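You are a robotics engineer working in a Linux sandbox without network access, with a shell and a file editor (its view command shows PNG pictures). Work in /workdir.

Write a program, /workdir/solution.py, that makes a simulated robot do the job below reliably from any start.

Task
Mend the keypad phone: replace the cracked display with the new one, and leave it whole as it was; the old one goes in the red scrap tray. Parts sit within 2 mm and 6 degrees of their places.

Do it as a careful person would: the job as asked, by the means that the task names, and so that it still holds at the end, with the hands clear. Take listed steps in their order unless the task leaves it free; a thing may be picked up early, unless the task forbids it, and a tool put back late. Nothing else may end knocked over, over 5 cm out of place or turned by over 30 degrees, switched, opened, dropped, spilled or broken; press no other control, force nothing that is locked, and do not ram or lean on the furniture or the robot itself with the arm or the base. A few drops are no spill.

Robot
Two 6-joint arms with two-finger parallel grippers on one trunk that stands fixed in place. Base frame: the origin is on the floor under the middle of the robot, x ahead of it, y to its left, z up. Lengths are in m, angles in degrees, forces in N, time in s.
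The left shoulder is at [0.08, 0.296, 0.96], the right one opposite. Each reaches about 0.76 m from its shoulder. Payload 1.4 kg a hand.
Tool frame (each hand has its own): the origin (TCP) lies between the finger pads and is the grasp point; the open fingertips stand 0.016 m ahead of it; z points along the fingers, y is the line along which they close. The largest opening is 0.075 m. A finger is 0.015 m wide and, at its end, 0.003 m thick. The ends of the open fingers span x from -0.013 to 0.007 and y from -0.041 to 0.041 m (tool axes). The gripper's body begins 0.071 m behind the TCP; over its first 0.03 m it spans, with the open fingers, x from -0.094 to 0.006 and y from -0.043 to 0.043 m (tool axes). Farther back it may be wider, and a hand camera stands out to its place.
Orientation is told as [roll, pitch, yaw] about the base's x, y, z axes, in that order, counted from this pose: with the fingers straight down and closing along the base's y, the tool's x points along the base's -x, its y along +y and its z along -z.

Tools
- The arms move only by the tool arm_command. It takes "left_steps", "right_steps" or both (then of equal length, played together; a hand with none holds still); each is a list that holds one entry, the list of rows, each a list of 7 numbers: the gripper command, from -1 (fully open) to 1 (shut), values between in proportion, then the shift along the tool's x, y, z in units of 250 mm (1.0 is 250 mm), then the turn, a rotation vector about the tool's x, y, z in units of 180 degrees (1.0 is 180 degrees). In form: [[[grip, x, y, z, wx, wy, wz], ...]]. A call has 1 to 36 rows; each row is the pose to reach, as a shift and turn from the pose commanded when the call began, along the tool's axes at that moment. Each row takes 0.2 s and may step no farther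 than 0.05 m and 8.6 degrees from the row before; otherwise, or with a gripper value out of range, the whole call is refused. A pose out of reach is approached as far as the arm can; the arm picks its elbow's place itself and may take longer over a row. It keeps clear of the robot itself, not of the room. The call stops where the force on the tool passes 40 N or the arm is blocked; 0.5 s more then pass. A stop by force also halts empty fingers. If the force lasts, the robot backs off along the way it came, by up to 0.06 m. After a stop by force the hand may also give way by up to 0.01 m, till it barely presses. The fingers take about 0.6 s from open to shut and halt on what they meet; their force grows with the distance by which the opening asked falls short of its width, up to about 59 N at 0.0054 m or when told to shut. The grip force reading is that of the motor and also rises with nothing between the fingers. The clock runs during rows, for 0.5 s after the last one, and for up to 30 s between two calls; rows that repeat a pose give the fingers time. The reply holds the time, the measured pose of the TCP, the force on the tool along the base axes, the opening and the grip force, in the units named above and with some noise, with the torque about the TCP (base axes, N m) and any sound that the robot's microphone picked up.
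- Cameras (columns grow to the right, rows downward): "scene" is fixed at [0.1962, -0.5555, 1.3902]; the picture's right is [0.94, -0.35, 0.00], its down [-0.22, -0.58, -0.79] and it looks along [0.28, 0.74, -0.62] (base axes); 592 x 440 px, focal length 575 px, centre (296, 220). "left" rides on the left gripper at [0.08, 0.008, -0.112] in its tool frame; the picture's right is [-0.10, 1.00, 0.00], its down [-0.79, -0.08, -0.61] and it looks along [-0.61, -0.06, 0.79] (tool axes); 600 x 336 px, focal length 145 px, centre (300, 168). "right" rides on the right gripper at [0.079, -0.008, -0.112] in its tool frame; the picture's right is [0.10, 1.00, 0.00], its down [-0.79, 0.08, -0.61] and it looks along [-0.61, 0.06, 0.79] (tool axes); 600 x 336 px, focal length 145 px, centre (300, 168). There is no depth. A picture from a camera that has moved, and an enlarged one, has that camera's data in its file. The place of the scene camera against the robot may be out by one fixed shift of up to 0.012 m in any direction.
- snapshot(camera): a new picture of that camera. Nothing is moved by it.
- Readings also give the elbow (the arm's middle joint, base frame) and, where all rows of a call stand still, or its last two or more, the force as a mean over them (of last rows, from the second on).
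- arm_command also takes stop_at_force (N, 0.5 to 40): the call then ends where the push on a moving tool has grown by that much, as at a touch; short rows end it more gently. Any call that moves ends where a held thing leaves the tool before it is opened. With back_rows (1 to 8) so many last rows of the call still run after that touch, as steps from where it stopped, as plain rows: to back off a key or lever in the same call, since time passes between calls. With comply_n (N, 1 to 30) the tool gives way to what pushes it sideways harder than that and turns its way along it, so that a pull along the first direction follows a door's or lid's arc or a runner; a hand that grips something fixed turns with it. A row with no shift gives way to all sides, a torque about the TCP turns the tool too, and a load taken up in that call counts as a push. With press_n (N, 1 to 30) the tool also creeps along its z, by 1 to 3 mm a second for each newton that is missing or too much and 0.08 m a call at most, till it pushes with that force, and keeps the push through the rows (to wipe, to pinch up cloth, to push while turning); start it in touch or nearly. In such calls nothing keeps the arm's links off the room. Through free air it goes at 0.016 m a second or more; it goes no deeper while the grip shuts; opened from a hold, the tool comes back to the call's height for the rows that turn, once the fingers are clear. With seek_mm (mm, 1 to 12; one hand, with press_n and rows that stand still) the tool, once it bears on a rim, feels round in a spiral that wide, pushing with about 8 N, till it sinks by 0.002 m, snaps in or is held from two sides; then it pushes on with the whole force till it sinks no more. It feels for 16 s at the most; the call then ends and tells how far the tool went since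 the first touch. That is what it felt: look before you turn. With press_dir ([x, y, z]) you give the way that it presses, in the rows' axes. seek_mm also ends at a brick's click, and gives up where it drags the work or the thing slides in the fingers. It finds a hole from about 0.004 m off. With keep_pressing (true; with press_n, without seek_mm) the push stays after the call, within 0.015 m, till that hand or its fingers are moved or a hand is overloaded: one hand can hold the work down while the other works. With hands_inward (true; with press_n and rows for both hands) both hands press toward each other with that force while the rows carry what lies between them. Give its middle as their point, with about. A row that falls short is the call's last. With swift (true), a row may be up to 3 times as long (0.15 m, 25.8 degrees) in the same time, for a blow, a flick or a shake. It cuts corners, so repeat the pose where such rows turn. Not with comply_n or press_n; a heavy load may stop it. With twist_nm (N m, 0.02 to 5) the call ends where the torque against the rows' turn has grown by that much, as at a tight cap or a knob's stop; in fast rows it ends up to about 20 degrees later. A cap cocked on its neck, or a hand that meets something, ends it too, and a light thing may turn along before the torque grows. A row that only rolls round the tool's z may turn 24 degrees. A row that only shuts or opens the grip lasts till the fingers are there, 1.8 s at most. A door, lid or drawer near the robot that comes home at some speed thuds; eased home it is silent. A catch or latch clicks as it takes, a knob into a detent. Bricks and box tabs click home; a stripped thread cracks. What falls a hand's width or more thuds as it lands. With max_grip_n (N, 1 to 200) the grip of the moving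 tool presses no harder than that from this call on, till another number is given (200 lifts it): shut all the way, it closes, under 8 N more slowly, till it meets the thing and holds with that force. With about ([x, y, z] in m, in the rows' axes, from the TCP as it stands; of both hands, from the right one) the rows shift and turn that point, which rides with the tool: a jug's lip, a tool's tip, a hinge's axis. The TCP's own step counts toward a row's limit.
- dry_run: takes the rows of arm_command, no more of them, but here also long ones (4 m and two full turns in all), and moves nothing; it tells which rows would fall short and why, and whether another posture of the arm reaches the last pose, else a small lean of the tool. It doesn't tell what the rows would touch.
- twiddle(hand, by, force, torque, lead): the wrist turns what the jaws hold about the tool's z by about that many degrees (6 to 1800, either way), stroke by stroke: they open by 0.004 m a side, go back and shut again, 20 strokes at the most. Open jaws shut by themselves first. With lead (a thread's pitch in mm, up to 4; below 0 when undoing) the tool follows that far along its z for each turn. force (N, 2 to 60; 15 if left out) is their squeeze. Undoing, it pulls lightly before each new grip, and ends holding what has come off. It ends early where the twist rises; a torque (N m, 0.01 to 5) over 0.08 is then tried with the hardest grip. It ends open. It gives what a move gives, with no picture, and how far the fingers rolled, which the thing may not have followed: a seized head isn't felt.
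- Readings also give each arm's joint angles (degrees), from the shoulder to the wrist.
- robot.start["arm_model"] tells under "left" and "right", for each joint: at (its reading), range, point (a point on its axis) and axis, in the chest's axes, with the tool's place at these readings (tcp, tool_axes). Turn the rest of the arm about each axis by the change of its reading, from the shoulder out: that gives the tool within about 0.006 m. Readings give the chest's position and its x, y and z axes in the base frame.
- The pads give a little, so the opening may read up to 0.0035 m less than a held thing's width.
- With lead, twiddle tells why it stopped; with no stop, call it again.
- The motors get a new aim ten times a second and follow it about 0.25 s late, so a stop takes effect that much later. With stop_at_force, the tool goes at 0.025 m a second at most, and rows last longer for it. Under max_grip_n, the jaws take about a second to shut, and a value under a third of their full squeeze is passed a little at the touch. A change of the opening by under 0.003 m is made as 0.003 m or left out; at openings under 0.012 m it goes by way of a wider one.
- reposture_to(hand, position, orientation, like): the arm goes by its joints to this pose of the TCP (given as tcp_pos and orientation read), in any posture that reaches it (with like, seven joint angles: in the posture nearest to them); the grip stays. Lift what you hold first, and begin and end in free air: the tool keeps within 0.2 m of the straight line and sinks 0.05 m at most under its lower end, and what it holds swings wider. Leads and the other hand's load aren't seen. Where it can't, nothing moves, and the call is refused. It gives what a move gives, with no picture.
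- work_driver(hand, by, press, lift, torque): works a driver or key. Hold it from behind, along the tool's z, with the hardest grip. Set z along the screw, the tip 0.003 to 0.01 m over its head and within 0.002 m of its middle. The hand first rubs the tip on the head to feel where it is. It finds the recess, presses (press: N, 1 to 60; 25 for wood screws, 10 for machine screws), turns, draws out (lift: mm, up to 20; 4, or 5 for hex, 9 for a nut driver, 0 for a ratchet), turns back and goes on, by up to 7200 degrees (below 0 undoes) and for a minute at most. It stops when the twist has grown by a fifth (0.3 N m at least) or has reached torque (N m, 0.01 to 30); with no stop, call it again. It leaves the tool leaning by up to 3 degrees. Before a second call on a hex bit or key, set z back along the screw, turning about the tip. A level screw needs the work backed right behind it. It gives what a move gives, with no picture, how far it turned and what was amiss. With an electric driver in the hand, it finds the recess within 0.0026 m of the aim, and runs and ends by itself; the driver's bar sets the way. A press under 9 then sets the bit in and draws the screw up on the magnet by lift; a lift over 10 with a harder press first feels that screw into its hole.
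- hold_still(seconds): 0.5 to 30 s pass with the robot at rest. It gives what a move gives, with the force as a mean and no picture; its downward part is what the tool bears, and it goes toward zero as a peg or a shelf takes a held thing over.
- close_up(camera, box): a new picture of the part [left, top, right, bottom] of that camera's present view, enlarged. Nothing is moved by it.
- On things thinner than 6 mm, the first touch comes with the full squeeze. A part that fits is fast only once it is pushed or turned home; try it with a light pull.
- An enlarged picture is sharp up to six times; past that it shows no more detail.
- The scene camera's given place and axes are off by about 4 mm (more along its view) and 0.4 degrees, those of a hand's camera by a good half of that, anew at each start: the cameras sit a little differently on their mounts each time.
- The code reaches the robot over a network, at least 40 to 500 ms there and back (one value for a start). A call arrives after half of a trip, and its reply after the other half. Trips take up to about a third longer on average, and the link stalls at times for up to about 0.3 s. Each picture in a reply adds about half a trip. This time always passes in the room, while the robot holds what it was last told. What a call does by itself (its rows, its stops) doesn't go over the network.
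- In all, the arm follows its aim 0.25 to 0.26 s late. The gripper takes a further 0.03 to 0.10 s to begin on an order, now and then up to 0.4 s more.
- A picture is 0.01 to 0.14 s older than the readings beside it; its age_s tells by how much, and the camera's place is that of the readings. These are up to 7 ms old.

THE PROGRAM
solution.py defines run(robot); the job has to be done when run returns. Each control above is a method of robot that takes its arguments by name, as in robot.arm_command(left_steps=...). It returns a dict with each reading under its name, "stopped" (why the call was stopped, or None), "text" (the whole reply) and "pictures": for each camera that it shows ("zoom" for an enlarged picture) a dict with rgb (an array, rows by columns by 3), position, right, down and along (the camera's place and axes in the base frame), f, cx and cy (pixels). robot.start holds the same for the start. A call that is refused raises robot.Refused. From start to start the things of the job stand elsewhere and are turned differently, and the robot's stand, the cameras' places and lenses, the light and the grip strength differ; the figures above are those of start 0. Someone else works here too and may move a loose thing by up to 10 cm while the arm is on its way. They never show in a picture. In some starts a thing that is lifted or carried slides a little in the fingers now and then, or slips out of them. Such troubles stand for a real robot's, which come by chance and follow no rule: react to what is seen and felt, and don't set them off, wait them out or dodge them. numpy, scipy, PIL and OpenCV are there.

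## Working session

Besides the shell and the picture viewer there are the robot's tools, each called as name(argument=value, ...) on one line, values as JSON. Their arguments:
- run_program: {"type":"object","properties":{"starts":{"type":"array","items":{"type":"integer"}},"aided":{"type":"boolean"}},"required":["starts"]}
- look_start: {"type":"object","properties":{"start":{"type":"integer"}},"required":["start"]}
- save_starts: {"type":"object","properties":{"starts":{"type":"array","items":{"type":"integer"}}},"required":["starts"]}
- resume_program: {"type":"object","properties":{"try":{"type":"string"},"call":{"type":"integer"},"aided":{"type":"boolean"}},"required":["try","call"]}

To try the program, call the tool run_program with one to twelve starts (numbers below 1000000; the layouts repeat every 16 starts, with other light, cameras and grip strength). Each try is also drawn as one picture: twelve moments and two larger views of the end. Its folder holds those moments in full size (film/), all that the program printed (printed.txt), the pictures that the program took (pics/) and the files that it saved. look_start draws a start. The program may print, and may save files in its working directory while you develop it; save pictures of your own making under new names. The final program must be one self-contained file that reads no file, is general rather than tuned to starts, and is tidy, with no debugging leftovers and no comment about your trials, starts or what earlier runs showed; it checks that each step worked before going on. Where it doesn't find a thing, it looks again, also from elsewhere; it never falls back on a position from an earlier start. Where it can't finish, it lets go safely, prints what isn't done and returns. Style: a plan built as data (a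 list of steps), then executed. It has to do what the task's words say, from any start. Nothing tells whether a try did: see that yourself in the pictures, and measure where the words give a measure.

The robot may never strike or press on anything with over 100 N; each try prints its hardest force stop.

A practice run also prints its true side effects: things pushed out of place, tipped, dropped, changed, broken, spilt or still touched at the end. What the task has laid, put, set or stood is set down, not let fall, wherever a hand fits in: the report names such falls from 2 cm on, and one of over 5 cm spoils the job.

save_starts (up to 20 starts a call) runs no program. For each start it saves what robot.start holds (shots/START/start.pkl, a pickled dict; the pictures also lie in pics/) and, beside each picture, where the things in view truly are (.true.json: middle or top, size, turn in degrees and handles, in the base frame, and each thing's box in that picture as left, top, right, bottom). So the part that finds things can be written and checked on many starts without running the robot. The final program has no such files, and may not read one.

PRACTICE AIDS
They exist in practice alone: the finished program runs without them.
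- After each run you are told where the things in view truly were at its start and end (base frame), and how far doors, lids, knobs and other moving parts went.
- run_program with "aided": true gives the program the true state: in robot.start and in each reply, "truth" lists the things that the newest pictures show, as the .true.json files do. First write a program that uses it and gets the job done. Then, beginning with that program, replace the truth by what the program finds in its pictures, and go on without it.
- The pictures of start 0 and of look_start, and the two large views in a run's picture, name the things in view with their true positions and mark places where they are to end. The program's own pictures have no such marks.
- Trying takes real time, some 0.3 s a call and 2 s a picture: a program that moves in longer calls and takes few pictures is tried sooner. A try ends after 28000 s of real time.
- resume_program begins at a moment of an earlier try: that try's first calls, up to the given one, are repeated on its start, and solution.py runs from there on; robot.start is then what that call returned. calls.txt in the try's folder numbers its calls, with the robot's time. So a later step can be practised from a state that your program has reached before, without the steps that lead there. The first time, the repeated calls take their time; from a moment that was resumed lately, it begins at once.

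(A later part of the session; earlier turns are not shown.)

```bash
cd /workdir && sed -n 1,470p solution.py
```

```text
"""Replace the cracked display of the keypad phone.

Lengths are in mm and angles in degrees. Poses are 4 x 4 matrices in the frame of the repair jig:
its origin is on the table under the middle of the phone, x points to the keypad and z up.
Things are located by fitting solid models to the colour borders in the hand cameras' pictures.
"""
import copy
import itertools

import cv2
import numpy as np
from scipy.spatial.transform import Rotation


class Trouble(Exception):
    """A step did not go as planned."""


# ---------------------------------------------------------------- geometry

def frame(shift=(0, 0, 0), turn=(0, 0, 0)):
    pose = np.eye(4)
    pose[:3, :3] = Rotation.from_rotvec(turn, degrees=True).as_matrix()
    pose[:3, 3] = shift
    return pose


def inv(pose):
    return np.linalg.inv(pose)


def apply(pose, points):
    return points @ pose[:3, :3].T + pose[:3, 3]


def twist(pose):
    return np.r_[pose[:3, 3], Rotation.from_matrix(pose[:3, :3]).as_rotvec(degrees=True)]


def gap(a, b):
    """Shift and turn from pose a to pose b, along the axes that both are given in."""
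    turn = Rotation.from_matrix(b[:3, :3] @ a[:3, :3].T).as_rotvec(degrees=True)
    return np.r_[b[:3, 3] - a[:3, 3], turn]


def raised(pose, height):
    return frame((0, 0, height)) @ pose


def heading(pose):
    return np.degrees(np.arctan2(-pose[0, 1], pose[1, 1]))


def quarters(pose):
    """By how many quarter turns about its y a thing has toppled."""
    return round(np.arctan2(-pose[2, 0], pose[2, 2]) / (np.pi / 2))


def flat(x, y, z, yaw=0):
    return frame((x, y, z), (0, 0, yaw))


# ---------------------------------------------------------------- solid models

COLOURS = dict(  # red, green, blue, how far the log brightness may vary, and if unusual, the hue
    table=(150, 120, 85, .3), plate=(180, 185, 195, .25), plate_side=(115, 105, 100, .4),
    orange=(170, 80, 45, .25), orange_side=(105, 42, 18, .3), black=(42, 43, 45, .3),
    blue=(48, 68, 125, .35), yellow=(175, 130, 20, .35), white=(200, 202, 205, .25),
    red=(180, 55, 48, .3), red_side=(135, 33, 28, .3), green=(60, 145, 80, .3),
    glass=(30, 34, 42, .5), teal=(10, 135, 180, .3), finger=(52, 51, 50, .3),
    circuit=(50, 90, 72, .4), ivory=(200, 202, 190, .25), steel=(135, 143, 155, .45),
    steel_side=(100, 92, 78, .5), grey=(150, 153, 157, .35), backdrop=(150, 145, 135, .3, .5),
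    unknown=(110, 110, 110, 9))
PAINTS = list(COLOURS)


def shade(rgb):
    """Log brightness, and two log colour ratios that shadows hardly change."""
    r, g, b = np.moveaxis(np.log(np.asarray(rgb, np.float32) + 20), -1, 0)
    return np.stack([(r + g + b) / 3, r - g, b - g], -1)


SHADES = shade([COLOURS[name][:3] for name in PAINTS])
SPREADS = np.array([np.diag(np.r_[colour[3], np.resize(colour[4:] or .035, 2)]) ** 2 + np.outer(hue, hue)
                    for colour, hue in zip(COLOURS.values(), SHADES * [0, .25, .25])])


def outline(box, z, radii):
    (x0, x1), (y0, y1) = sorted(box[:2]), sorted(box[2:])
    points = []
    for k, (x, y, dx, dy) in enumerate([(x1, y1, -1, -1), (x0, y1, 1, -1),
                                        (x0, y0, 1, 1), (x1, y0, -1, 1)]):
        for a in np.radians(90 * k + np.linspace(0, 90, 5 if radii[k] else 1)):
            points.append([x + radii[k] * (dx + np.cos(a)), y + radii[k] * (dy + np.sin(a)), z])
    return np.array(points)


class Solid:
    """A block over the box (x0, x1, y0, y1) that may taper to another box at its top.

    `edges` names those that are looked for: t(op), b(ottom) and v(ertical).
    """

    def __init__(self, box, z0, z1, paint, radii=(0, 0, 0, 0), top=None, side=None, edges='tbv'):
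        low, high = outline(box, z0, radii), outline(top or box, z1, radii)
        normals = np.cross(np.roll(low, -1, 0) - low, high - low)
        normals /= np.linalg.norm(normals, axis=1)[:, None]
        self.planes = np.vstack([[0, 0, 1, -z1], [0, 0, -1, z0],
                                 np.c_[normals, -(normals * low).sum(1)]])
        ends = dict(t=(high, np.roll(high, -1, 0)), b=(low, np.roll(low, -1, 0)), v=(low, high))
        self.edges = np.concatenate([np.zeros((0, 2, 3))] + [np.stack(ends[k], 1) for k in edges])
        side = side or (paint + '_side' if paint + '_side' in COLOURS else paint)
        self.paints = np.array([PAINTS.index(paint)] + [PAINTS.index(side)] * (len(low) + 1))
        self.corners = np.vstack([low, high])

    def moved(self, pose):
        other = copy.copy(self)
        other.corners, other.edges = apply(pose, self.corners), apply(pose, self.edges)
        other.planes = self.planes @ inv(pose)
        return other


def corners(solids):
    return np.vstack([solid.corners for solid in solids])


def cast(scene, rays):
    """Depth and paint where the rays meet a scene of (solids, pose in the camera) pairs."""
    depth = np.full(len(rays), np.inf)
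    paint = np.full(len(rays), PAINTS.index('unknown'))
    for solids, pose in scene:
        origin, ways = inv(pose)[:3, 3], rays @ pose[:3, :3]
        for solid in solids:
            seen = apply(pose, solid.corners)
            near = np.arange(len(rays))
            if seen[:, 2].min() > 1:
                span = seen[:, :2] / seen[:, 2:]
                near = near[((rays[:, :2] >= span.min(0)) & (rays[:, :2] <= span.max(0))).all(1)]
            slope = ways[near] @ solid.planes[:, :3].T + 1e-12
            reach = -(solid.planes[:, :3] @ origin + solid.planes[:, 3]) / slope
            entries = np.where(slope < 0, reach, -np.inf)
            entry, leave = entries.max(1), np.where(slope > 0, reach, np.inf).min(1)
            hit = (entry <= leave) & (entry > 0) & (entry < depth[near])
            depth[near[hit]] = entry[hit]
            paint[near[hit]] = solid.paints[entries.argmax(1)[hit]]
    return depth, paint


# ---------------------------------------------------------------- seeing

class Picture:
    def __init__(self, data):
        self.smooth = cv2.GaussianBlur(data['rgb'].astype(np.float32), (0, 0), .7)
        self.size = np.array(self.smooth.shape[1::-1])
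        self.focal, self.centre = data['f'], np.array([data['cx'], data['cy']]) - .5
        self.pose = frame(np.array(data['position']) * 1000)
        axes = np.array([data['right'], data['down'], data['along']]).T
        self.pose[:3, :3] = Rotation.from_matrix(axes).as_matrix()

    def project(self, points):
        return self.centre + self.focal * points[..., :2] / np.maximum(points[..., 2:], 10)

    def rays(self, pixels):
        return np.c_[(pixels - self.centre) / self.focal, np.ones(len(pixels))]

    def holds(self, pixels):
        return ((pixels > 3) & (pixels < self.size - 4)).all(-1)

    def sample(self, pixels):
        pixels = pixels.astype(np.float32)
        return cv2.remap(self.smooth, pixels[..., 0], pixels[..., 1], cv2.INTER_LINEAR,
                         borderMode=cv2.BORDER_REPLICATE)


class Borders:
    """Points on a model's edges at which a change of colour should show in the picture."""

    def __init__(self, picture, solids, pose, others, spacing=5):
        self.picture = picture
        edges = np.concatenate([solid.edges for solid in solids])
        ends = picture.project(apply(pose, edges))
        counts = np.minimum(np.linalg.norm(ends[:, 1] - ends[:, 0], axis=1) / spacing + .5, 150)
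        counts = counts.astype(int)
        edges = np.repeat(edges, counts, axis=0)
        shares = np.concatenate([(np.arange(n) + .5) / max(n, 1) for n in counts])
        self.ways = edges[:, 1] - edges[:, 0]
        self.points = edges[:, 0] + self.ways * shares[:, None]
        pixels, normals = self.in_picture(pose)
        beside = pixels + np.array([-2, -.05, .05, 2])[:, None, None] * normals
        depth, paint = cast([(solids, pose)] + others, picture.rays(beside.reshape(-1, 2)))
        depth, paint = depth.reshape(4, -1), paint.reshape(4, -1)
        step = SHADES[paint[3]] - SHADES[paint[0]]
        metric = np.linalg.inv(SPREADS[paint[0]] + SPREADS[paint[3]])
        own_depth = apply(pose, self.points)[:, 2]
        keep = (picture.holds(pixels) & (own_depth > 20) & (depth[1:3].max(0) > own_depth - .4)
                & (paint[0] == paint[1]) & (paint[2] == paint[3])
                & (paint != PAINTS.index('unknown')).all(0)
                & (np.einsum('ni,nij,nj->n', step, metric, step) > 2))
        self.points, self.ways = self.points[keep], self.ways[keep]
        self.step, self.metric = step[keep], metric[keep]
        self.weights = np.einsum('nij,nj->ni', self.metric, self.step)

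    def in_picture(self, pose):
        pixels = self.picture.project(apply(pose, self.points))
        along = self.picture.project(apply(pose, self.points + 1e-4 * self.ways)) - pixels
        along /= np.linalg.norm(along, axis=1)[:, None] + 1e-12
        return pixels, np.c_[-along[:, 1], along[:, 0]]

    def match(self, pose, reach):
        """For each point the nearest such change within reach: place, normal and strength."""
        pixels, normals = self.in_picture(pose)
        offsets = np.arange(-reach - 2, reach + 2.01, .5)
        lines = pixels[:, None] + offsets[:, None] * normals[:, None]
        along = (normals[:, ::-1] * [1, -1])[:, None]
        profile = sum(self.picture.sample(lines + k * along) for k in (-1.5, 0, 1.5)) / 3
        offsets = offsets[4:-4]
        slope = np.linalg.norm(profile[:, 5:-3] - profile[:, 3:-5], axis=2)
        step = shade(profile[:, 8:]) - shade(profile[:, :-8])
        size = (self.weights * self.step).sum(1)[:, None]
        share = np.maximum(np.einsum('ntc,nc->nt', step, self.weights) / size, 0)
        likeness = share * np.sqrt(size / (((step @ self.metric) * step).sum(2) + 1e-6))
        peak = np.zeros_like(slope)
        peak[:, 1:-1] = (slope[:, 1:-1] >= slope[:, :-2]) & (slope[:, 1:-1] > slope[:, 2:])
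        score = (peak * np.minimum(share / .4, 1 + .1 * np.minimum(share, 1))
                 * np.clip((likeness - .3) / .4, 0, 1) * np.minimum(slope / 5, 1))
        best = np.clip((score * np.exp(-.5 * (offsets / reach) ** 2)).argmax(1), 1, len(offsets) - 2)
        rows = np.arange(len(best))
        a, b, c = (slope[rows, best + k] for k in (-1, 0, 1))
        found = offsets[best] + .25 * np.clip((a - c) / np.minimum(a - 2 * b + c, -1e-6), -1, 1)
        strength = np.minimum(score[rows, best], 1)
        return pixels + found[:, None] * normals, normals, strength * (strength > .2)


class Fit:
    """A model's pose in the camera, refined from a guess that is good to about `leeway`.

    `quality` is the share of the expected borders that the picture bears out.
    """

    def __init__(self, picture, solids, guess, others, leeway, reaches=(8, 5, 3, 2, 2)):
        self.pose, self.quality, self.count = guess, 0., 0
        prior = self.certainty = np.diag(np.array(leeway, float) ** -2)
        for reach in reaches:
            borders = Borders(picture, solids, self.pose, others)
            if len(borders.points) < 15:
                self.quality = 0.
                return
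            goals, normals, strength = borders.match(self.pose, reach)
            for _ in range(4):
                seen = apply(self.pose, borders.points)
                miss = ((goals - picture.project(seen)) * normals).sum(1)
                push = np.c_[normals, -(normals * seen[:, :2]).sum(1) / seen[:, 2]]
                push = push * (picture.focal / seen[:, 2:]) @ self.pose[:3, :3]
                effect = np.c_[push, np.radians(np.cross(borders.points, push))]
                weight = strength / (1 + (3 * miss / reach) ** 2) ** 2 / 4
                self.certainty = effect.T @ (effect * weight[:, None]) + prior
                move = np.linalg.solve(self.certainty, effect.T @ (weight * miss)
                                       + prior @ twist(inv(self.pose) @ guess))
                self.pose = self.pose @ frame(move[:3], move[3:])
            borne_out = (strength > 0) & (np.abs(miss) < 1.2)
            self.quality, self.count = borne_out.mean(), borne_out.sum()


HUE_FIRST = np.float32([1, 6, 6])


def align(picture, solids, guess, others, span, turn=0):
    """The shift and turn of a guessed pose in its own plane that suits the picture best."""
    borders = Borders(picture, solids, guess, others, spacing=9)
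    if len(borders.points) < 8:
        return guess
    blur = max(2, span / 12 * picture.focal / guess[2, 3] / 1.5)
    image = cv2.GaussianBlur(shade(picture.smooth), (0, 0), blur) * HUE_FIRST
    slopes = np.dstack([cv2.Sobel(image, -1, 1, 0), cv2.Sobel(image, -1, 0, 1)]) / 8
    slopes /= np.linalg.norm(slopes, axis=2, keepdims=True) + .08 / blur
    colour = borders.weights / HUE_FIRST
    colour /= np.linalg.norm(colour, axis=1)[:, None]
    x, y = np.meshgrid(*[np.linspace(-span, span, 25)] * 2)
    shifts = np.c_[x.ravel(), y.ravel(), np.zeros(x.size)]
    best = (-1, guess)
    for yaw in np.linspace(-turn, turn, 2 * int(np.ceil(turn / 2.5)) + 1):
        pose = guess @ flat(0, 0, 0, yaw)
        normals = borders.in_picture(pose)[1]
        wanted = np.c_[normals[:, :1] * colour, normals[:, 1:] * colour].astype(np.float32)
        points = apply(pose, borders.points) + (shifts @ guess[:3, :3].T)[:, None]
        pixels = np.round(picture.project(points)).astype(int)
        inside = picture.holds(pixels)
        pixels[~inside] = 0
        agreement = np.einsum('snc,nc->sn', slopes[pixels[..., 1], pixels[..., 0]], wanted)
        scores = (np.maximum(agreement, 0) ** 2 * inside).mean(1)
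        if scores.max() > best[0]:
            best = (scores.max(), guess @ flat(*shifts[scores.argmax()], yaw))
    return best[1]


def from_above(picture, view, box, height, grain):
    """The level plane at that height as a map of shades, its points, and their pixels."""
    x, y = np.meshgrid(np.arange(box[0], box[1], grain), np.arange(box[2], box[3], grain))
    points = np.dstack([x, y, np.full(x.shape, height)])
    pixels = picture.project(apply(view, points))
    return shade(picture.sample(pixels)), points, pixels


def sightings(picture, view, solids, foot, box, yaws, ground='table', count=3, grain=2.):
    """The upright poses in a box of the table at which the picture looks most like a model."""
    def softened(shades):
        return cv2.GaussianBlur(np.float32(shades * [1, 3, 3]), (0, 0), 1)

    extent = corners(solids)
    top, radius = extent[:, 2].max(), np.linalg.norm(extent[:, :2], axis=1).max() + 6
    slant = inv(view)[:3, 3] - [np.mean(box[:2]), np.mean(box[2:]), foot]
    shear = np.eye(4)
    shear[:2, 2:] = np.outer(slant[:2] / slant[2], [-1, top])
    steps = np.arange(-int(radius / grain), int(radius / grain) + 1) * grain
    wider = np.array(box) + [-radius, radius, -radius, radius]
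    image, points, _ = from_above(picture, view, wider, foot + top, grain)
    tint = image - SHADES[PAINTS.index('table')]
    bare = (np.abs(tint) < [.6, .2, .2]).all(2)
    image = softened(image - (np.median(tint[bare], axis=0) if bare.mean() > .1 else 0))
    found, far = [], frame((0, 0, 5000), (180, 0, 0))
    floor = [Solid(centred(900, 900), -5, 0, ground, edges='')]
    for yaw in yaws:
        seen = [solid.moved(shear @ flat(0, 0, 0, yaw)) for solid in solids]
        size = np.abs(corners(seen)[:, :2]).max(0) + 3
        x, y = np.meshgrid(steps[np.abs(steps) <= size[0]], steps[np.abs(steps) <= size[1]])
        rays = np.c_[x.ravel() / 5000, -y.ravel() / 5000, np.ones(x.size)]
        pattern = softened(SHADES[cast([(seen + floor, far)], rays)[1].reshape(x.shape)])
        contrast = ((pattern - SHADES[PAINTS.index(ground)] * [1, 3, 3]) ** 2).sum()
        scores = 1 - cv2.matchTemplate(image, pattern, cv2.TM_SQDIFF) / contrast
        scores = np.float32(scores)
        for _ in range(count):
            row, column = np.unravel_index(scores.argmax(), scores.shape)
            place = points[row + x.shape[0] // 2, column + x.shape[1] // 2]
            found.append((scores[row, column], flat(place[0], place[1], foot, yaw)))
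            cv2.circle(scores, (int(column), int(row)), int(radius / grain / 2), -1, -1)
    chosen = []
    for score, pose in sorted(found, key=lambda entry: -entry[0]):
        apart = all(np.linalg.norm(gap(pose, other)[:2]) > radius / 2 for other in chosen)
        if score > .2 and apart and len(chosen) < count:
            chosen.append(pose)
    return chosen


def strewn(picture, view, solids, around, slants, others):
    """The best fits of a model near a point, from starts at these slants and heights."""
    leeway, fits, bare = (10, 10, 10, 20, 20, 20), [], others[:1]
    middle = frame(-(corners(solids).min(0) + corners(solids).max(0)) / 2)
    for (pitch, roll, height), yaw in itertools.product(slants, range(0, 360, 30)):
        slant = frame(turn=(roll, pitch, 0)) @ middle
        start = align(picture, [solid.moved(slant) for solid in solids],
                      view @ flat(*around[:2], height, yaw), bare, 24, 15)
        fits.append(Fit(picture, solids, start @ slant, bare, leeway, (12, 8, 4)))
    return [Fit(picture, solids, fit.pose, others, leeway, (8, 5, 3, 2, 2))
            for fit in sorted(fits, key=lambda fit: -fit.quality * fit.count)[:8]]


# ---------------------------------------------------------------- the things

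BOTH = (-1, 1)
TABLE = [Solid((-900, 900, -900, 900), -5, 0, 'table', edges='')]
BACKDROP = [([Solid((-5000, 5000, -5000, 5000), 1000, 1001, 'backdrop', edges='')], np.eye(4))]


def centred(x, y):
    return -x, x, -y, y


def jig_model():
    solids = [Solid(centred(88, 43), 0, 8, 'plate', [6] * 4, edges='t'),
              Solid((-30, 30, -41.5, -34), 8, 8.05, 'unknown', edges=''),
              Solid(centred(55, 16), 8, 20.6, 'unknown', edges='')]
    for s in BOTH:
        solids += [Solid((s * 28, s * 40, t * 27.6, t * 33.5), 8, 23.8, 'orange') for t in BOTH]
        solids += [Solid((s * 67, s * 72.5, -13, 13), 8, 23.8, 'orange'),
                   Solid((s * 65.1, s * 67, -13, 13), 8, 23.8, 'unknown', edges='')]
    return solids


def body_model():
    solids = [Solid(centred(65, 26), 0, 8.4, 'black', [7] * 4),
              Solid(centred(60.2, 22.15), 8, 8.42, 'circuit', edges='t'),
              Solid((9.1, 48.2, -19.1, 19.1), 8.4, 10, 'ivory', edges='t'),
              Solid((-58.6, -51.6, -7.4, 7.4), 8.4, 12, 'plate', side='unknown', edges='t'),
              Solid((48.3, 49.6, -19.3, 19.3), 8.4, 11.5, 'black', top=(49.4, 49.6, -19.3, 19.3))]
    for s in BOTH:
        solids += [Solid((-43.35, -4.65, s * 16.85, s * 18), 8.4, 10.2, 'ivory',
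                         top=(-43.35, -4.65, s * 17.25, s * 18)),
                   Solid((s * 19.35 - 24, s * 20.5 - 24, -16.85, 16.85), 8.4, 10.2, 'ivory',
                         top=(s * 19.75 - 24, s * 20.5 - 24, -16.85, 16.85)),
                   Solid((1.7, 48.3, s * 19.3, s * 20.6), 8.4, 11.5, 'black',
                         top=(1.7, 48.3, s * 20.4, s * 20.6))]
    return solids


def display_model():
    return [Solid(centred(19, 16.5), 0, 5, 'ivory'),
            Solid(centred(17.5, 15), 4.9, 5.02, 'glass', edges='t')]


def retainer_model():
    solids = [Solid((22.2, 31.3, -10, 10), 0, 1.6, 'steel', edges='t')]
    for s in BOTH:
        solids += [Solid((-22.2, 22.2, s * 15.15, s * 19.7), 6, 7, 'steel', edges='t'),
                   Solid((s * 17.1, s * 22.2, -15.15, 15.15), 6, 7, 'steel', edges='t'),
                   Solid((-22.2, 22.2, s * 18.7, s * 19.7), 0, 6, 'unknown', edges=''),
                   Solid((s * 21.2, s * 22.2, -19.7, 19.7), 0, 6, 'unknown', edges='')]
    return solids


def keypad_model():
    solids = [Solid(centred(23, 19), 0, 1.6, 'grey'), Solid(centred(21, 17), 1.6, 9.2, 'black')]
    for row, x in enumerate(np.arange(-2, 3) * 8.34):
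        for y, paint in zip((-11.15, 0, 11.15), ['white'] * 3 if row else ['green', 'white', 'red']):
            solids.append(Solid((x - 3.72, x + 3.72, y - 5.12, y + 5.12), 9.2, 9.22, paint, edges='t'))
    return solids


def cover_model():
    low, high = 7.6, 9.2
    solids = [Solid((-6.5, 2.8, -26, 26), low, high, 'blue', top=(-6.5, 2.8, -25, 25))]
    for s, end, radii in ((-1, -42.5, (0, 7, 7, 0)), (1, 47.3, (7, 0, 0, 7))):
        solids += [Solid((end + s * 2, s * 65, -26, 26), 0, low, 'blue', radii),
                   Solid((end, s * 65, -26, 26), low, high, 'blue', radii, (end, s * 64, -25, 25)),
                   Solid((-44.5, 49.3, s * 24, s * 26), 0, low, 'blue')]
        for x0, x1, y in ((-42.5, -6.5, 15.5), (2.8, 47.3, 17.75)):
            solids.append(Solid((x0, x1, s * y, s * 26), low, high, 'blue', top=(x0, x1, s * y, s * 25)))
    return solids


def guard_model():
    return ([Solid(centred(4.5, 29.1), 11.6, 13.3, 'yellow'),
             Solid(centred(4.5, 29.1), 13.3, 13.6, 'yellow', top=centred(4.2, 28.8))]
            + [Solid((-4.5, 4.5, s * 26.3, s * 29.1), 0, 11.6, 'yellow') for s in BOTH])


def tray_model():
    solids = [Solid(centred(55, 45), 0, 4, 'red', edges='')]
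    for s in BOTH:
        solids += [Solid((-54, 54, s * 45, s * 50), 0, 22, 'red', edges='tb'),
                   Solid((s * 55, s * 60, -44, 44), 0, 22, 'red', edges='tb')]
        solids += [Solid((s * 54, s * 60, t * 44, t * 50), 0, 22, 'unknown', edges='') for t in BOTH]
    return solids


def board_model():
    return [Solid(centred(45, 40), 0, 3, 'teal'), Solid(centred(16, 13.5), 3, 13, 'teal', edges='')]


def finger_model(opening):
    sections = [(16, -4, 7, 0, 2.75), (1.8, -16.9, 7, 0, 5.26),
                (-11.5, -24.4, 7.1, 0, 7.55), (-45, -44.5, 7.2, .3, 21.4)]
    solids = []
    for s in BOTH:
        cuts = [(z, (x0, x1, s * (opening / 2 + y0), s * (opening / 2 + y1)))
                for z, x0, x1, y0, y1 in sections]
        solids += [Solid(box, z0, z1, 'finger', top=top, edges='tv')
                   for (z1, top), (z0, box) in zip(cuts, cuts[1:])]
    return solids


# ---------------------------------------------------------------- the arms

JOINTS = [0, 1, 3, 4, 5, 6]                       # the readings that belong to real joints
DOWN = np.diag([-1., 1., -1., 1.])                # the tool with its fingers straight down
TIPS = frame((1.5, 0, 16))                        # the middle of the fingertips in the tool frame
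HAND = np.array([[-94, y, -71] for y in (-43, -14, 14, 43)] + [[95, 0, -112]])    # its outermost points
KNUCKLES = np.array([[x, y, z] for x, z in ((-30, -12), (-45, -28), (-62, -45))
                     for y in range(-50, 51, 25)])                    # the backs of the fingers
WIDE_OPEN = 75.
LAGS = np.array([[-.3, -1.05, -.5, -.45, -.4, -.25],    # what friction keeps from each joint after
```

```bash
cd /workdir && sed -n 455,700p solution.py
```

```text
                for z, x0, x1, y0, y1 in sections]
        solids += [Solid(box, z0, z1, 'finger', top=top, edges='tv')
                   for (z1, top), (z0, box) in zip(cuts, cuts[1:])]
    return solids


# ---------------------------------------------------------------- the arms

JOINTS = [0, 1, 3, 4, 5, 6]                       # the readings that belong to real joints
DOWN = np.diag([-1., 1., -1., 1.])                # the tool with its fingers straight down
TIPS = frame((1.5, 0, 16))                        # the middle of the fingertips in the tool frame
HAND = np.array([[-94, y, -71] for y in (-43, -14, 14, 43)] + [[95, 0, -112]])    # its outermost points
KNUCKLES = np.array([[x, y, z] for x, z in ((-30, -12), (-45, -28), (-62, -45))
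                     for y in range(-50, 51, 25)])                    # the backs of the fingers
WIDE_OPEN = 75.
LAGS = np.array([[-.3, -1.05, -.5, -.45, -.4, -.25],    # what friction keeps from each joint after
                 [-.17, -.9, -.5, -.17, -.27, -.2],     # a long and a short move back,
                 [.17, .8, .15, .17, .27, .2],          # and a short and a long move forth
                 [.23, .85, .3, .4, .4, .25]])


def hand_pose(tips, turn=0, tilt=0):
    """The tool with its fingertips at a point, turned about the vertical and leaning back."""
    return frame(tips, (0, 0, turn)) @ DOWN @ frame(turn=(0, -tilt, 0)) @ inv(TIPS)


def read_pose(reply, side):
    pose = frame(np.array(reply[side + '_tcp_pos']) * 1000)
    pose[:3, :3] = Rotation.from_euler('xyz', reply[side + '_orientation'], degrees=True).as_matrix()
    return pose @ DOWN


def steps_between(a, b):
    """The way from pose a to pose b in steps that a row may take."""
    span = twist(inv(a) @ b)
    count = int(max(np.linalg.norm(span[:3]) / 45, np.linalg.norm(span[3:]) / 8)) + 1
    return [a @ frame(span[:3] * k / count, span[3:] * k / count) for k in range(1, count + 1)]


class Chain:
    """An arm's kinematics in the robot's base frame."""

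    def __init__(self, start, side):
        model = start['arm_model'][side]
        chest = np.array([0, 0, start['chest position'][2]])
        self.at, self.limits = np.array(model['at'])[JOINTS], np.array(model['range'])[JOINTS]
        self.points = (np.array(model['point'])[JOINTS] + chest) * 1000
        self.axes = np.array(model['axis'])[JOINTS]
        self.axes /= np.linalg.norm(self.axes, axis=1)[:, None]
        self.tool = frame((np.array(model['tcp']) + chest) * 1000)
        self.tool[:3, :3] = Rotation.from_matrix(np.array(model['tool_axes']).T).as_matrix()

    def motion(self, angles):
        """The tool's pose, and how it changes with each joint."""
        turns = Rotation.from_rotvec(self.axes * (angles - self.at)[:, None], degrees=True)
        link, axes, points = np.eye(4), [], []
        for axis, point, turn in zip(self.axes, self.points, turns.as_matrix()):
            axes.append(link[:3, :3] @ axis)
            points.append(apply(link, point))
            link[:3, :3] = link[:3, :3] @ turn
            link[:3, 3] = points[-1] - link[:3, :3] @ point
        pose = link @ self.tool
        return pose, np.c_[np.radians(np.cross(axes, pose[:3, 3] - points)), axes].T

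    def pose(self, angles):
        return self.motion(angles)[0]

    def solve(self, goal, angles):
        """The joint angles nearest to those given that reach a pose, and whether they do."""
        angles, scale = np.array(angles, float), np.array([1, 1, 1, 3, 3, 3])
        for _ in range(30):
            pose, effect = self.motion(angles)
            miss, effect = gap(pose, goal) * scale, effect * scale[:, None]
            if np.abs(miss).max() < 1e-3:
                return angles, True
            move = np.linalg.solve(effect.T @ effect + 1e-3 * np.eye(6), effect.T @ miss)
            angles += move * min(1, 30 / np.abs(move).max())
        return angles, False


class Arm:
    """One arm, with a Kalman filter that learns from its camera where the hand truly is.

    The filter's state: six joint offsets, six backlashes, and the robot's place (x, y, z, yaw).
    """

    def __init__(self, robot, side):
        self.robot, self.side = robot, side
        self.chain = Chain(robot.start, side)
        self.angles, self.slack = self.chain.at.copy(), np.zeros(6)
        self.state = np.r_[np.zeros(6), .15, np.zeros(9)]
        self.doubt = np.diag(np.r_[1, 2, 3, 3, 2, 2, np.full(6, .07), 15, 15, 10, 2] ** 2)
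        self.snapped = False        # whether the last push fit that was heard went home or came off
        self.take(robot.start)
        self.aim, self.opening = read_pose(robot.start, side), WIDE_OPEN
        self.lens = Picture(robot.start['pictures'][side])
        self.eye = inv(self.aim) @ self.lens.pose
        self.calibrated = False

    def take(self, reply):
        """Take in a reply's readings."""
        self.width = reply[self.side + '_grip_width'] * 1000
        for sound in str(reply.get('heard', '')).split(', '):
            self.snapped = dict(snap=True, pop=False).get(sound, self.snapped)
        angles = np.array(reply[self.side + '_joint angles'])[JOINTS]
        pose, effect = self.chain.motion(angles)
        angles += np.linalg.solve(effect.T @ effect + np.eye(6),
                                  effect.T @ gap(pose, read_pose(reply, self.side)))
        change, self.angles = angles - self.angles, angles
        self.slack = np.clip(self.slack - change / .15, -1, 1)
        change = np.abs(change)
        self.doubt[:6, :6] += np.diag(.04 ** 2 * np.minimum(1, change / .3) + .03 ** 2 * change)

    def base(self, state=None):
        return flat(*(self.state if state is None else state)[12:16])

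    def shoulder(self):
        return apply(self.base(), self.chain.points[0])[:2]

    def tool(self, state=None):
        state = self.state if state is None else state
        return self.base(state) @ self.chain.pose(self.angles + state[:6] + state[6:12] * self.slack)

    def view(self):
        """The jig frame as the camera sees it."""
        return inv(self.tool() @ self.eye)

    def correct(self, fit, place, loose=False):
        """Learn from the fit of a thing at a place; a loose thing's place is corrected with it."""
        def placed(state):
            return place @ flat(state[16], state[17], 0, state[18])

        def miss(state):
            return twist(inv(self.tool(state) @ self.eye @ fit.pose) @ placed(state))

        state = before = np.r_[self.state, 0, 0, 0]
        doubt = np.diag(np.r_[np.zeros(16), np.full(3, 1e4 * loose)])
        doubt[:16, :16] = self.doubt
        noise = np.linalg.inv(fit.certainty) + .05 ** 2 * np.eye(6)
        for _ in range(3):
            error = miss(state)
            effect = np.array([(miss(state + d) - error) / .01 for d in .01 * np.eye(19)]).T
            gain = doubt @ effect.T @ np.linalg.inv(effect @ doubt @ effect.T + noise)
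            state = before - gain @ (error + effect @ (before - state))
        self.state, self.doubt = state[:16], (doubt - gain @ effect @ doubt)[:16, :16]
        return placed(state)

    def angles_for(self, goal):
        """The readings at which the tool truly has this pose, or None if it is out of reach."""
        goal = inv(self.base()) @ goal
        out = goal[:2, 3] - self.chain.points[0, :2]
        sense = np.sign(self.chain.axes[0, 2])
        swing = sense * np.degrees(np.arctan2(out[1], out[0]))
        roll = (swing - sense * heading(goal @ DOWN) + 180) % 360 - 180
        angles, solved = self.chain.solve(goal, [swing, 50, 75, 50, 90, roll])
        angles[5] = (angles[5] + 180) % 360 - 180
        angles -= self.state[:6]
        low, high = self.chain.limits.T
        if solved and (angles > low + 2).all() and (angles < high - 2).all() and angles[2] > 26:
            backlash = self.state[6:12]
            change = angles - backlash * self.slack - self.angles
            return angles - backlash * np.clip(self.slack - change / .05, -1, 1)
        return None

    def look(self, points, zoom=(2.4, 6)):
        """A close-up round these points of the jig frame."""
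        size = self.lens.size
        pixels = self.lens.project(apply(self.view(), points))
        half = size / 2 / np.clip((size / (np.ptp(pixels, axis=0) + 10)).min(), *zoom)
        middle = np.clip((pixels.min(0) + pixels.max(0)) / 2, half, size - half)
        box = [int(round(value)) for value in np.r_[middle - half, middle + half]]
        return Picture(self.robot.close_up(camera=self.side, box=box)['pictures']['zoom'])

    def send(self, aims, **options):
        """Play poses of the base frame as rows. Gives the reason if the robot stopped them."""
        aims = [step for a, b in zip([self.aim] + aims, aims) for step in steps_between(a, b)]
        for first in range(0, len(aims), 36):
            moves = [twist(inv(self.aim) @ aim) for aim in aims[first:first + 36]]
            rows = [np.r_[1 - 2 * self.opening / WIDE_OPEN, move[:3] / 250, move[3:] / 180].tolist()
                    for move in moves]
            reply = self.robot.arm_command(**{self.side + '_steps': [rows]}, **options)
            self.take(reply)
            self.aim = aims[first + len(rows) - 1]
            if reply['stopped']:
                self.aim = read_pose(reply, self.side)
                return reply['stopped']
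        return None

    def move(self, goal, pace=30., **options):
        """Go straight to a pose at `pace` mm a row, making up for each joint's friction."""
        angles = self.angles_for(goal)
        if angles is None:
            raise Trouble('a pose is out of reach')
        aimed = self.chain.solve(self.aim, self.angles)[0]
        change = angles - self.angles
        moving = np.abs(change) > .06
        lag = [np.interp(part, (-1, -.06, .06, 1), lags) for part, lags in zip(change, LAGS.T)]
        lag = np.where(moving, lag, aimed - self.angles)
        first, last = self.angles + lag, self.angles + lag + change * moving
        if np.abs(change).max() > 8:
            first = aimed
        ends = [self.chain.pose(first), self.chain.pose(last)]
        count = max(np.linalg.norm(gap(*ends)[:3]) / pace, np.abs(change).max() / 6)
        shares = np.linspace(0, 1, int(np.ceil(max(1.25 * count, 2))) + 1)
        aims = []
        for share in shares - .035 * np.sin(2 * np.pi * shares):
            aims.append(self.chain.pose(first + share * (last - first)))
            aims[-1][2, 3] = (1 - share) * ends[0][2, 3] + share * ends[1][2, 3]
        return self.send(aims, **options)

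    def settle(self):
        """Drop the push that a press or a stop has left on, and know the aim anew."""
        pose = self.chain.pose(self.angles + LAGS.mean(0))
        orientation = Rotation.from_matrix((pose @ DOWN)[:3, :3]).as_euler('xyz', degrees=True)
        self.take(self.robot.reposture_to(hand=self.side, position=(pose[:3, 3] / 1000).tolist(),
                                          orientation=orientation.tolist(),
                                          like=np.insert(self.angles, 2, 0).tolist()))
        self.aim = pose

    def ease(self, share):
        """Take back a share of the downward push, so that the hand neither sinks on nor jumps."""
        push = max(0, gap(self.aim, self.chain.pose(self.angles))[2])
        self.send([raised(self.aim, push * share * k / 4) for k in range(1, 5)])

    def press(self, force, rows, **options):
        """Push straight down; the force builds up while the rows last."""
        down = (self.aim[:3, :3].T @ [0, 0, -1]).tolist()
        self.send([self.aim] * rows, press_n=force, press_dir=down, **options)
        self.settle()

    def grip(self, opening, rows=4, **options):
        self.opening = opening
        return self.send([self.aim] * rows, **options)


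# ---------------------------------------------------------------- the workbench

TABLE_HEIGHTS = (740, 700, 780)     # where the table top is looked for, in the base frame
CLEAR = 49                          # above this height nothing on the bench is in the way
CRUISE = 65                         # the bench is crossed at this height, since a moving arm sags
LOWEST = 30                         # the body of a hand stays this high above the table
BEHIND = 70                         # behind this line the leaflet stands and leans back
FAIR_REACH = (12, 8, 5, 3, 2, 2)            # pixels, for a fit from a fair guess
WIDE_REACH = (12, 12, 8, 8, 5, 3, 2, 2)     # and from a poor one
SLANTS = [[(0, 0, 10), (0, 0, 21), (0, 0, 32)],     # pitch, roll and height of a dropped part
          [(90, 0, 19), (0, 90, 19), (45, 0, 19), (0, 45, 19), (180, 0, 6), (180, 0, 28)]]
```

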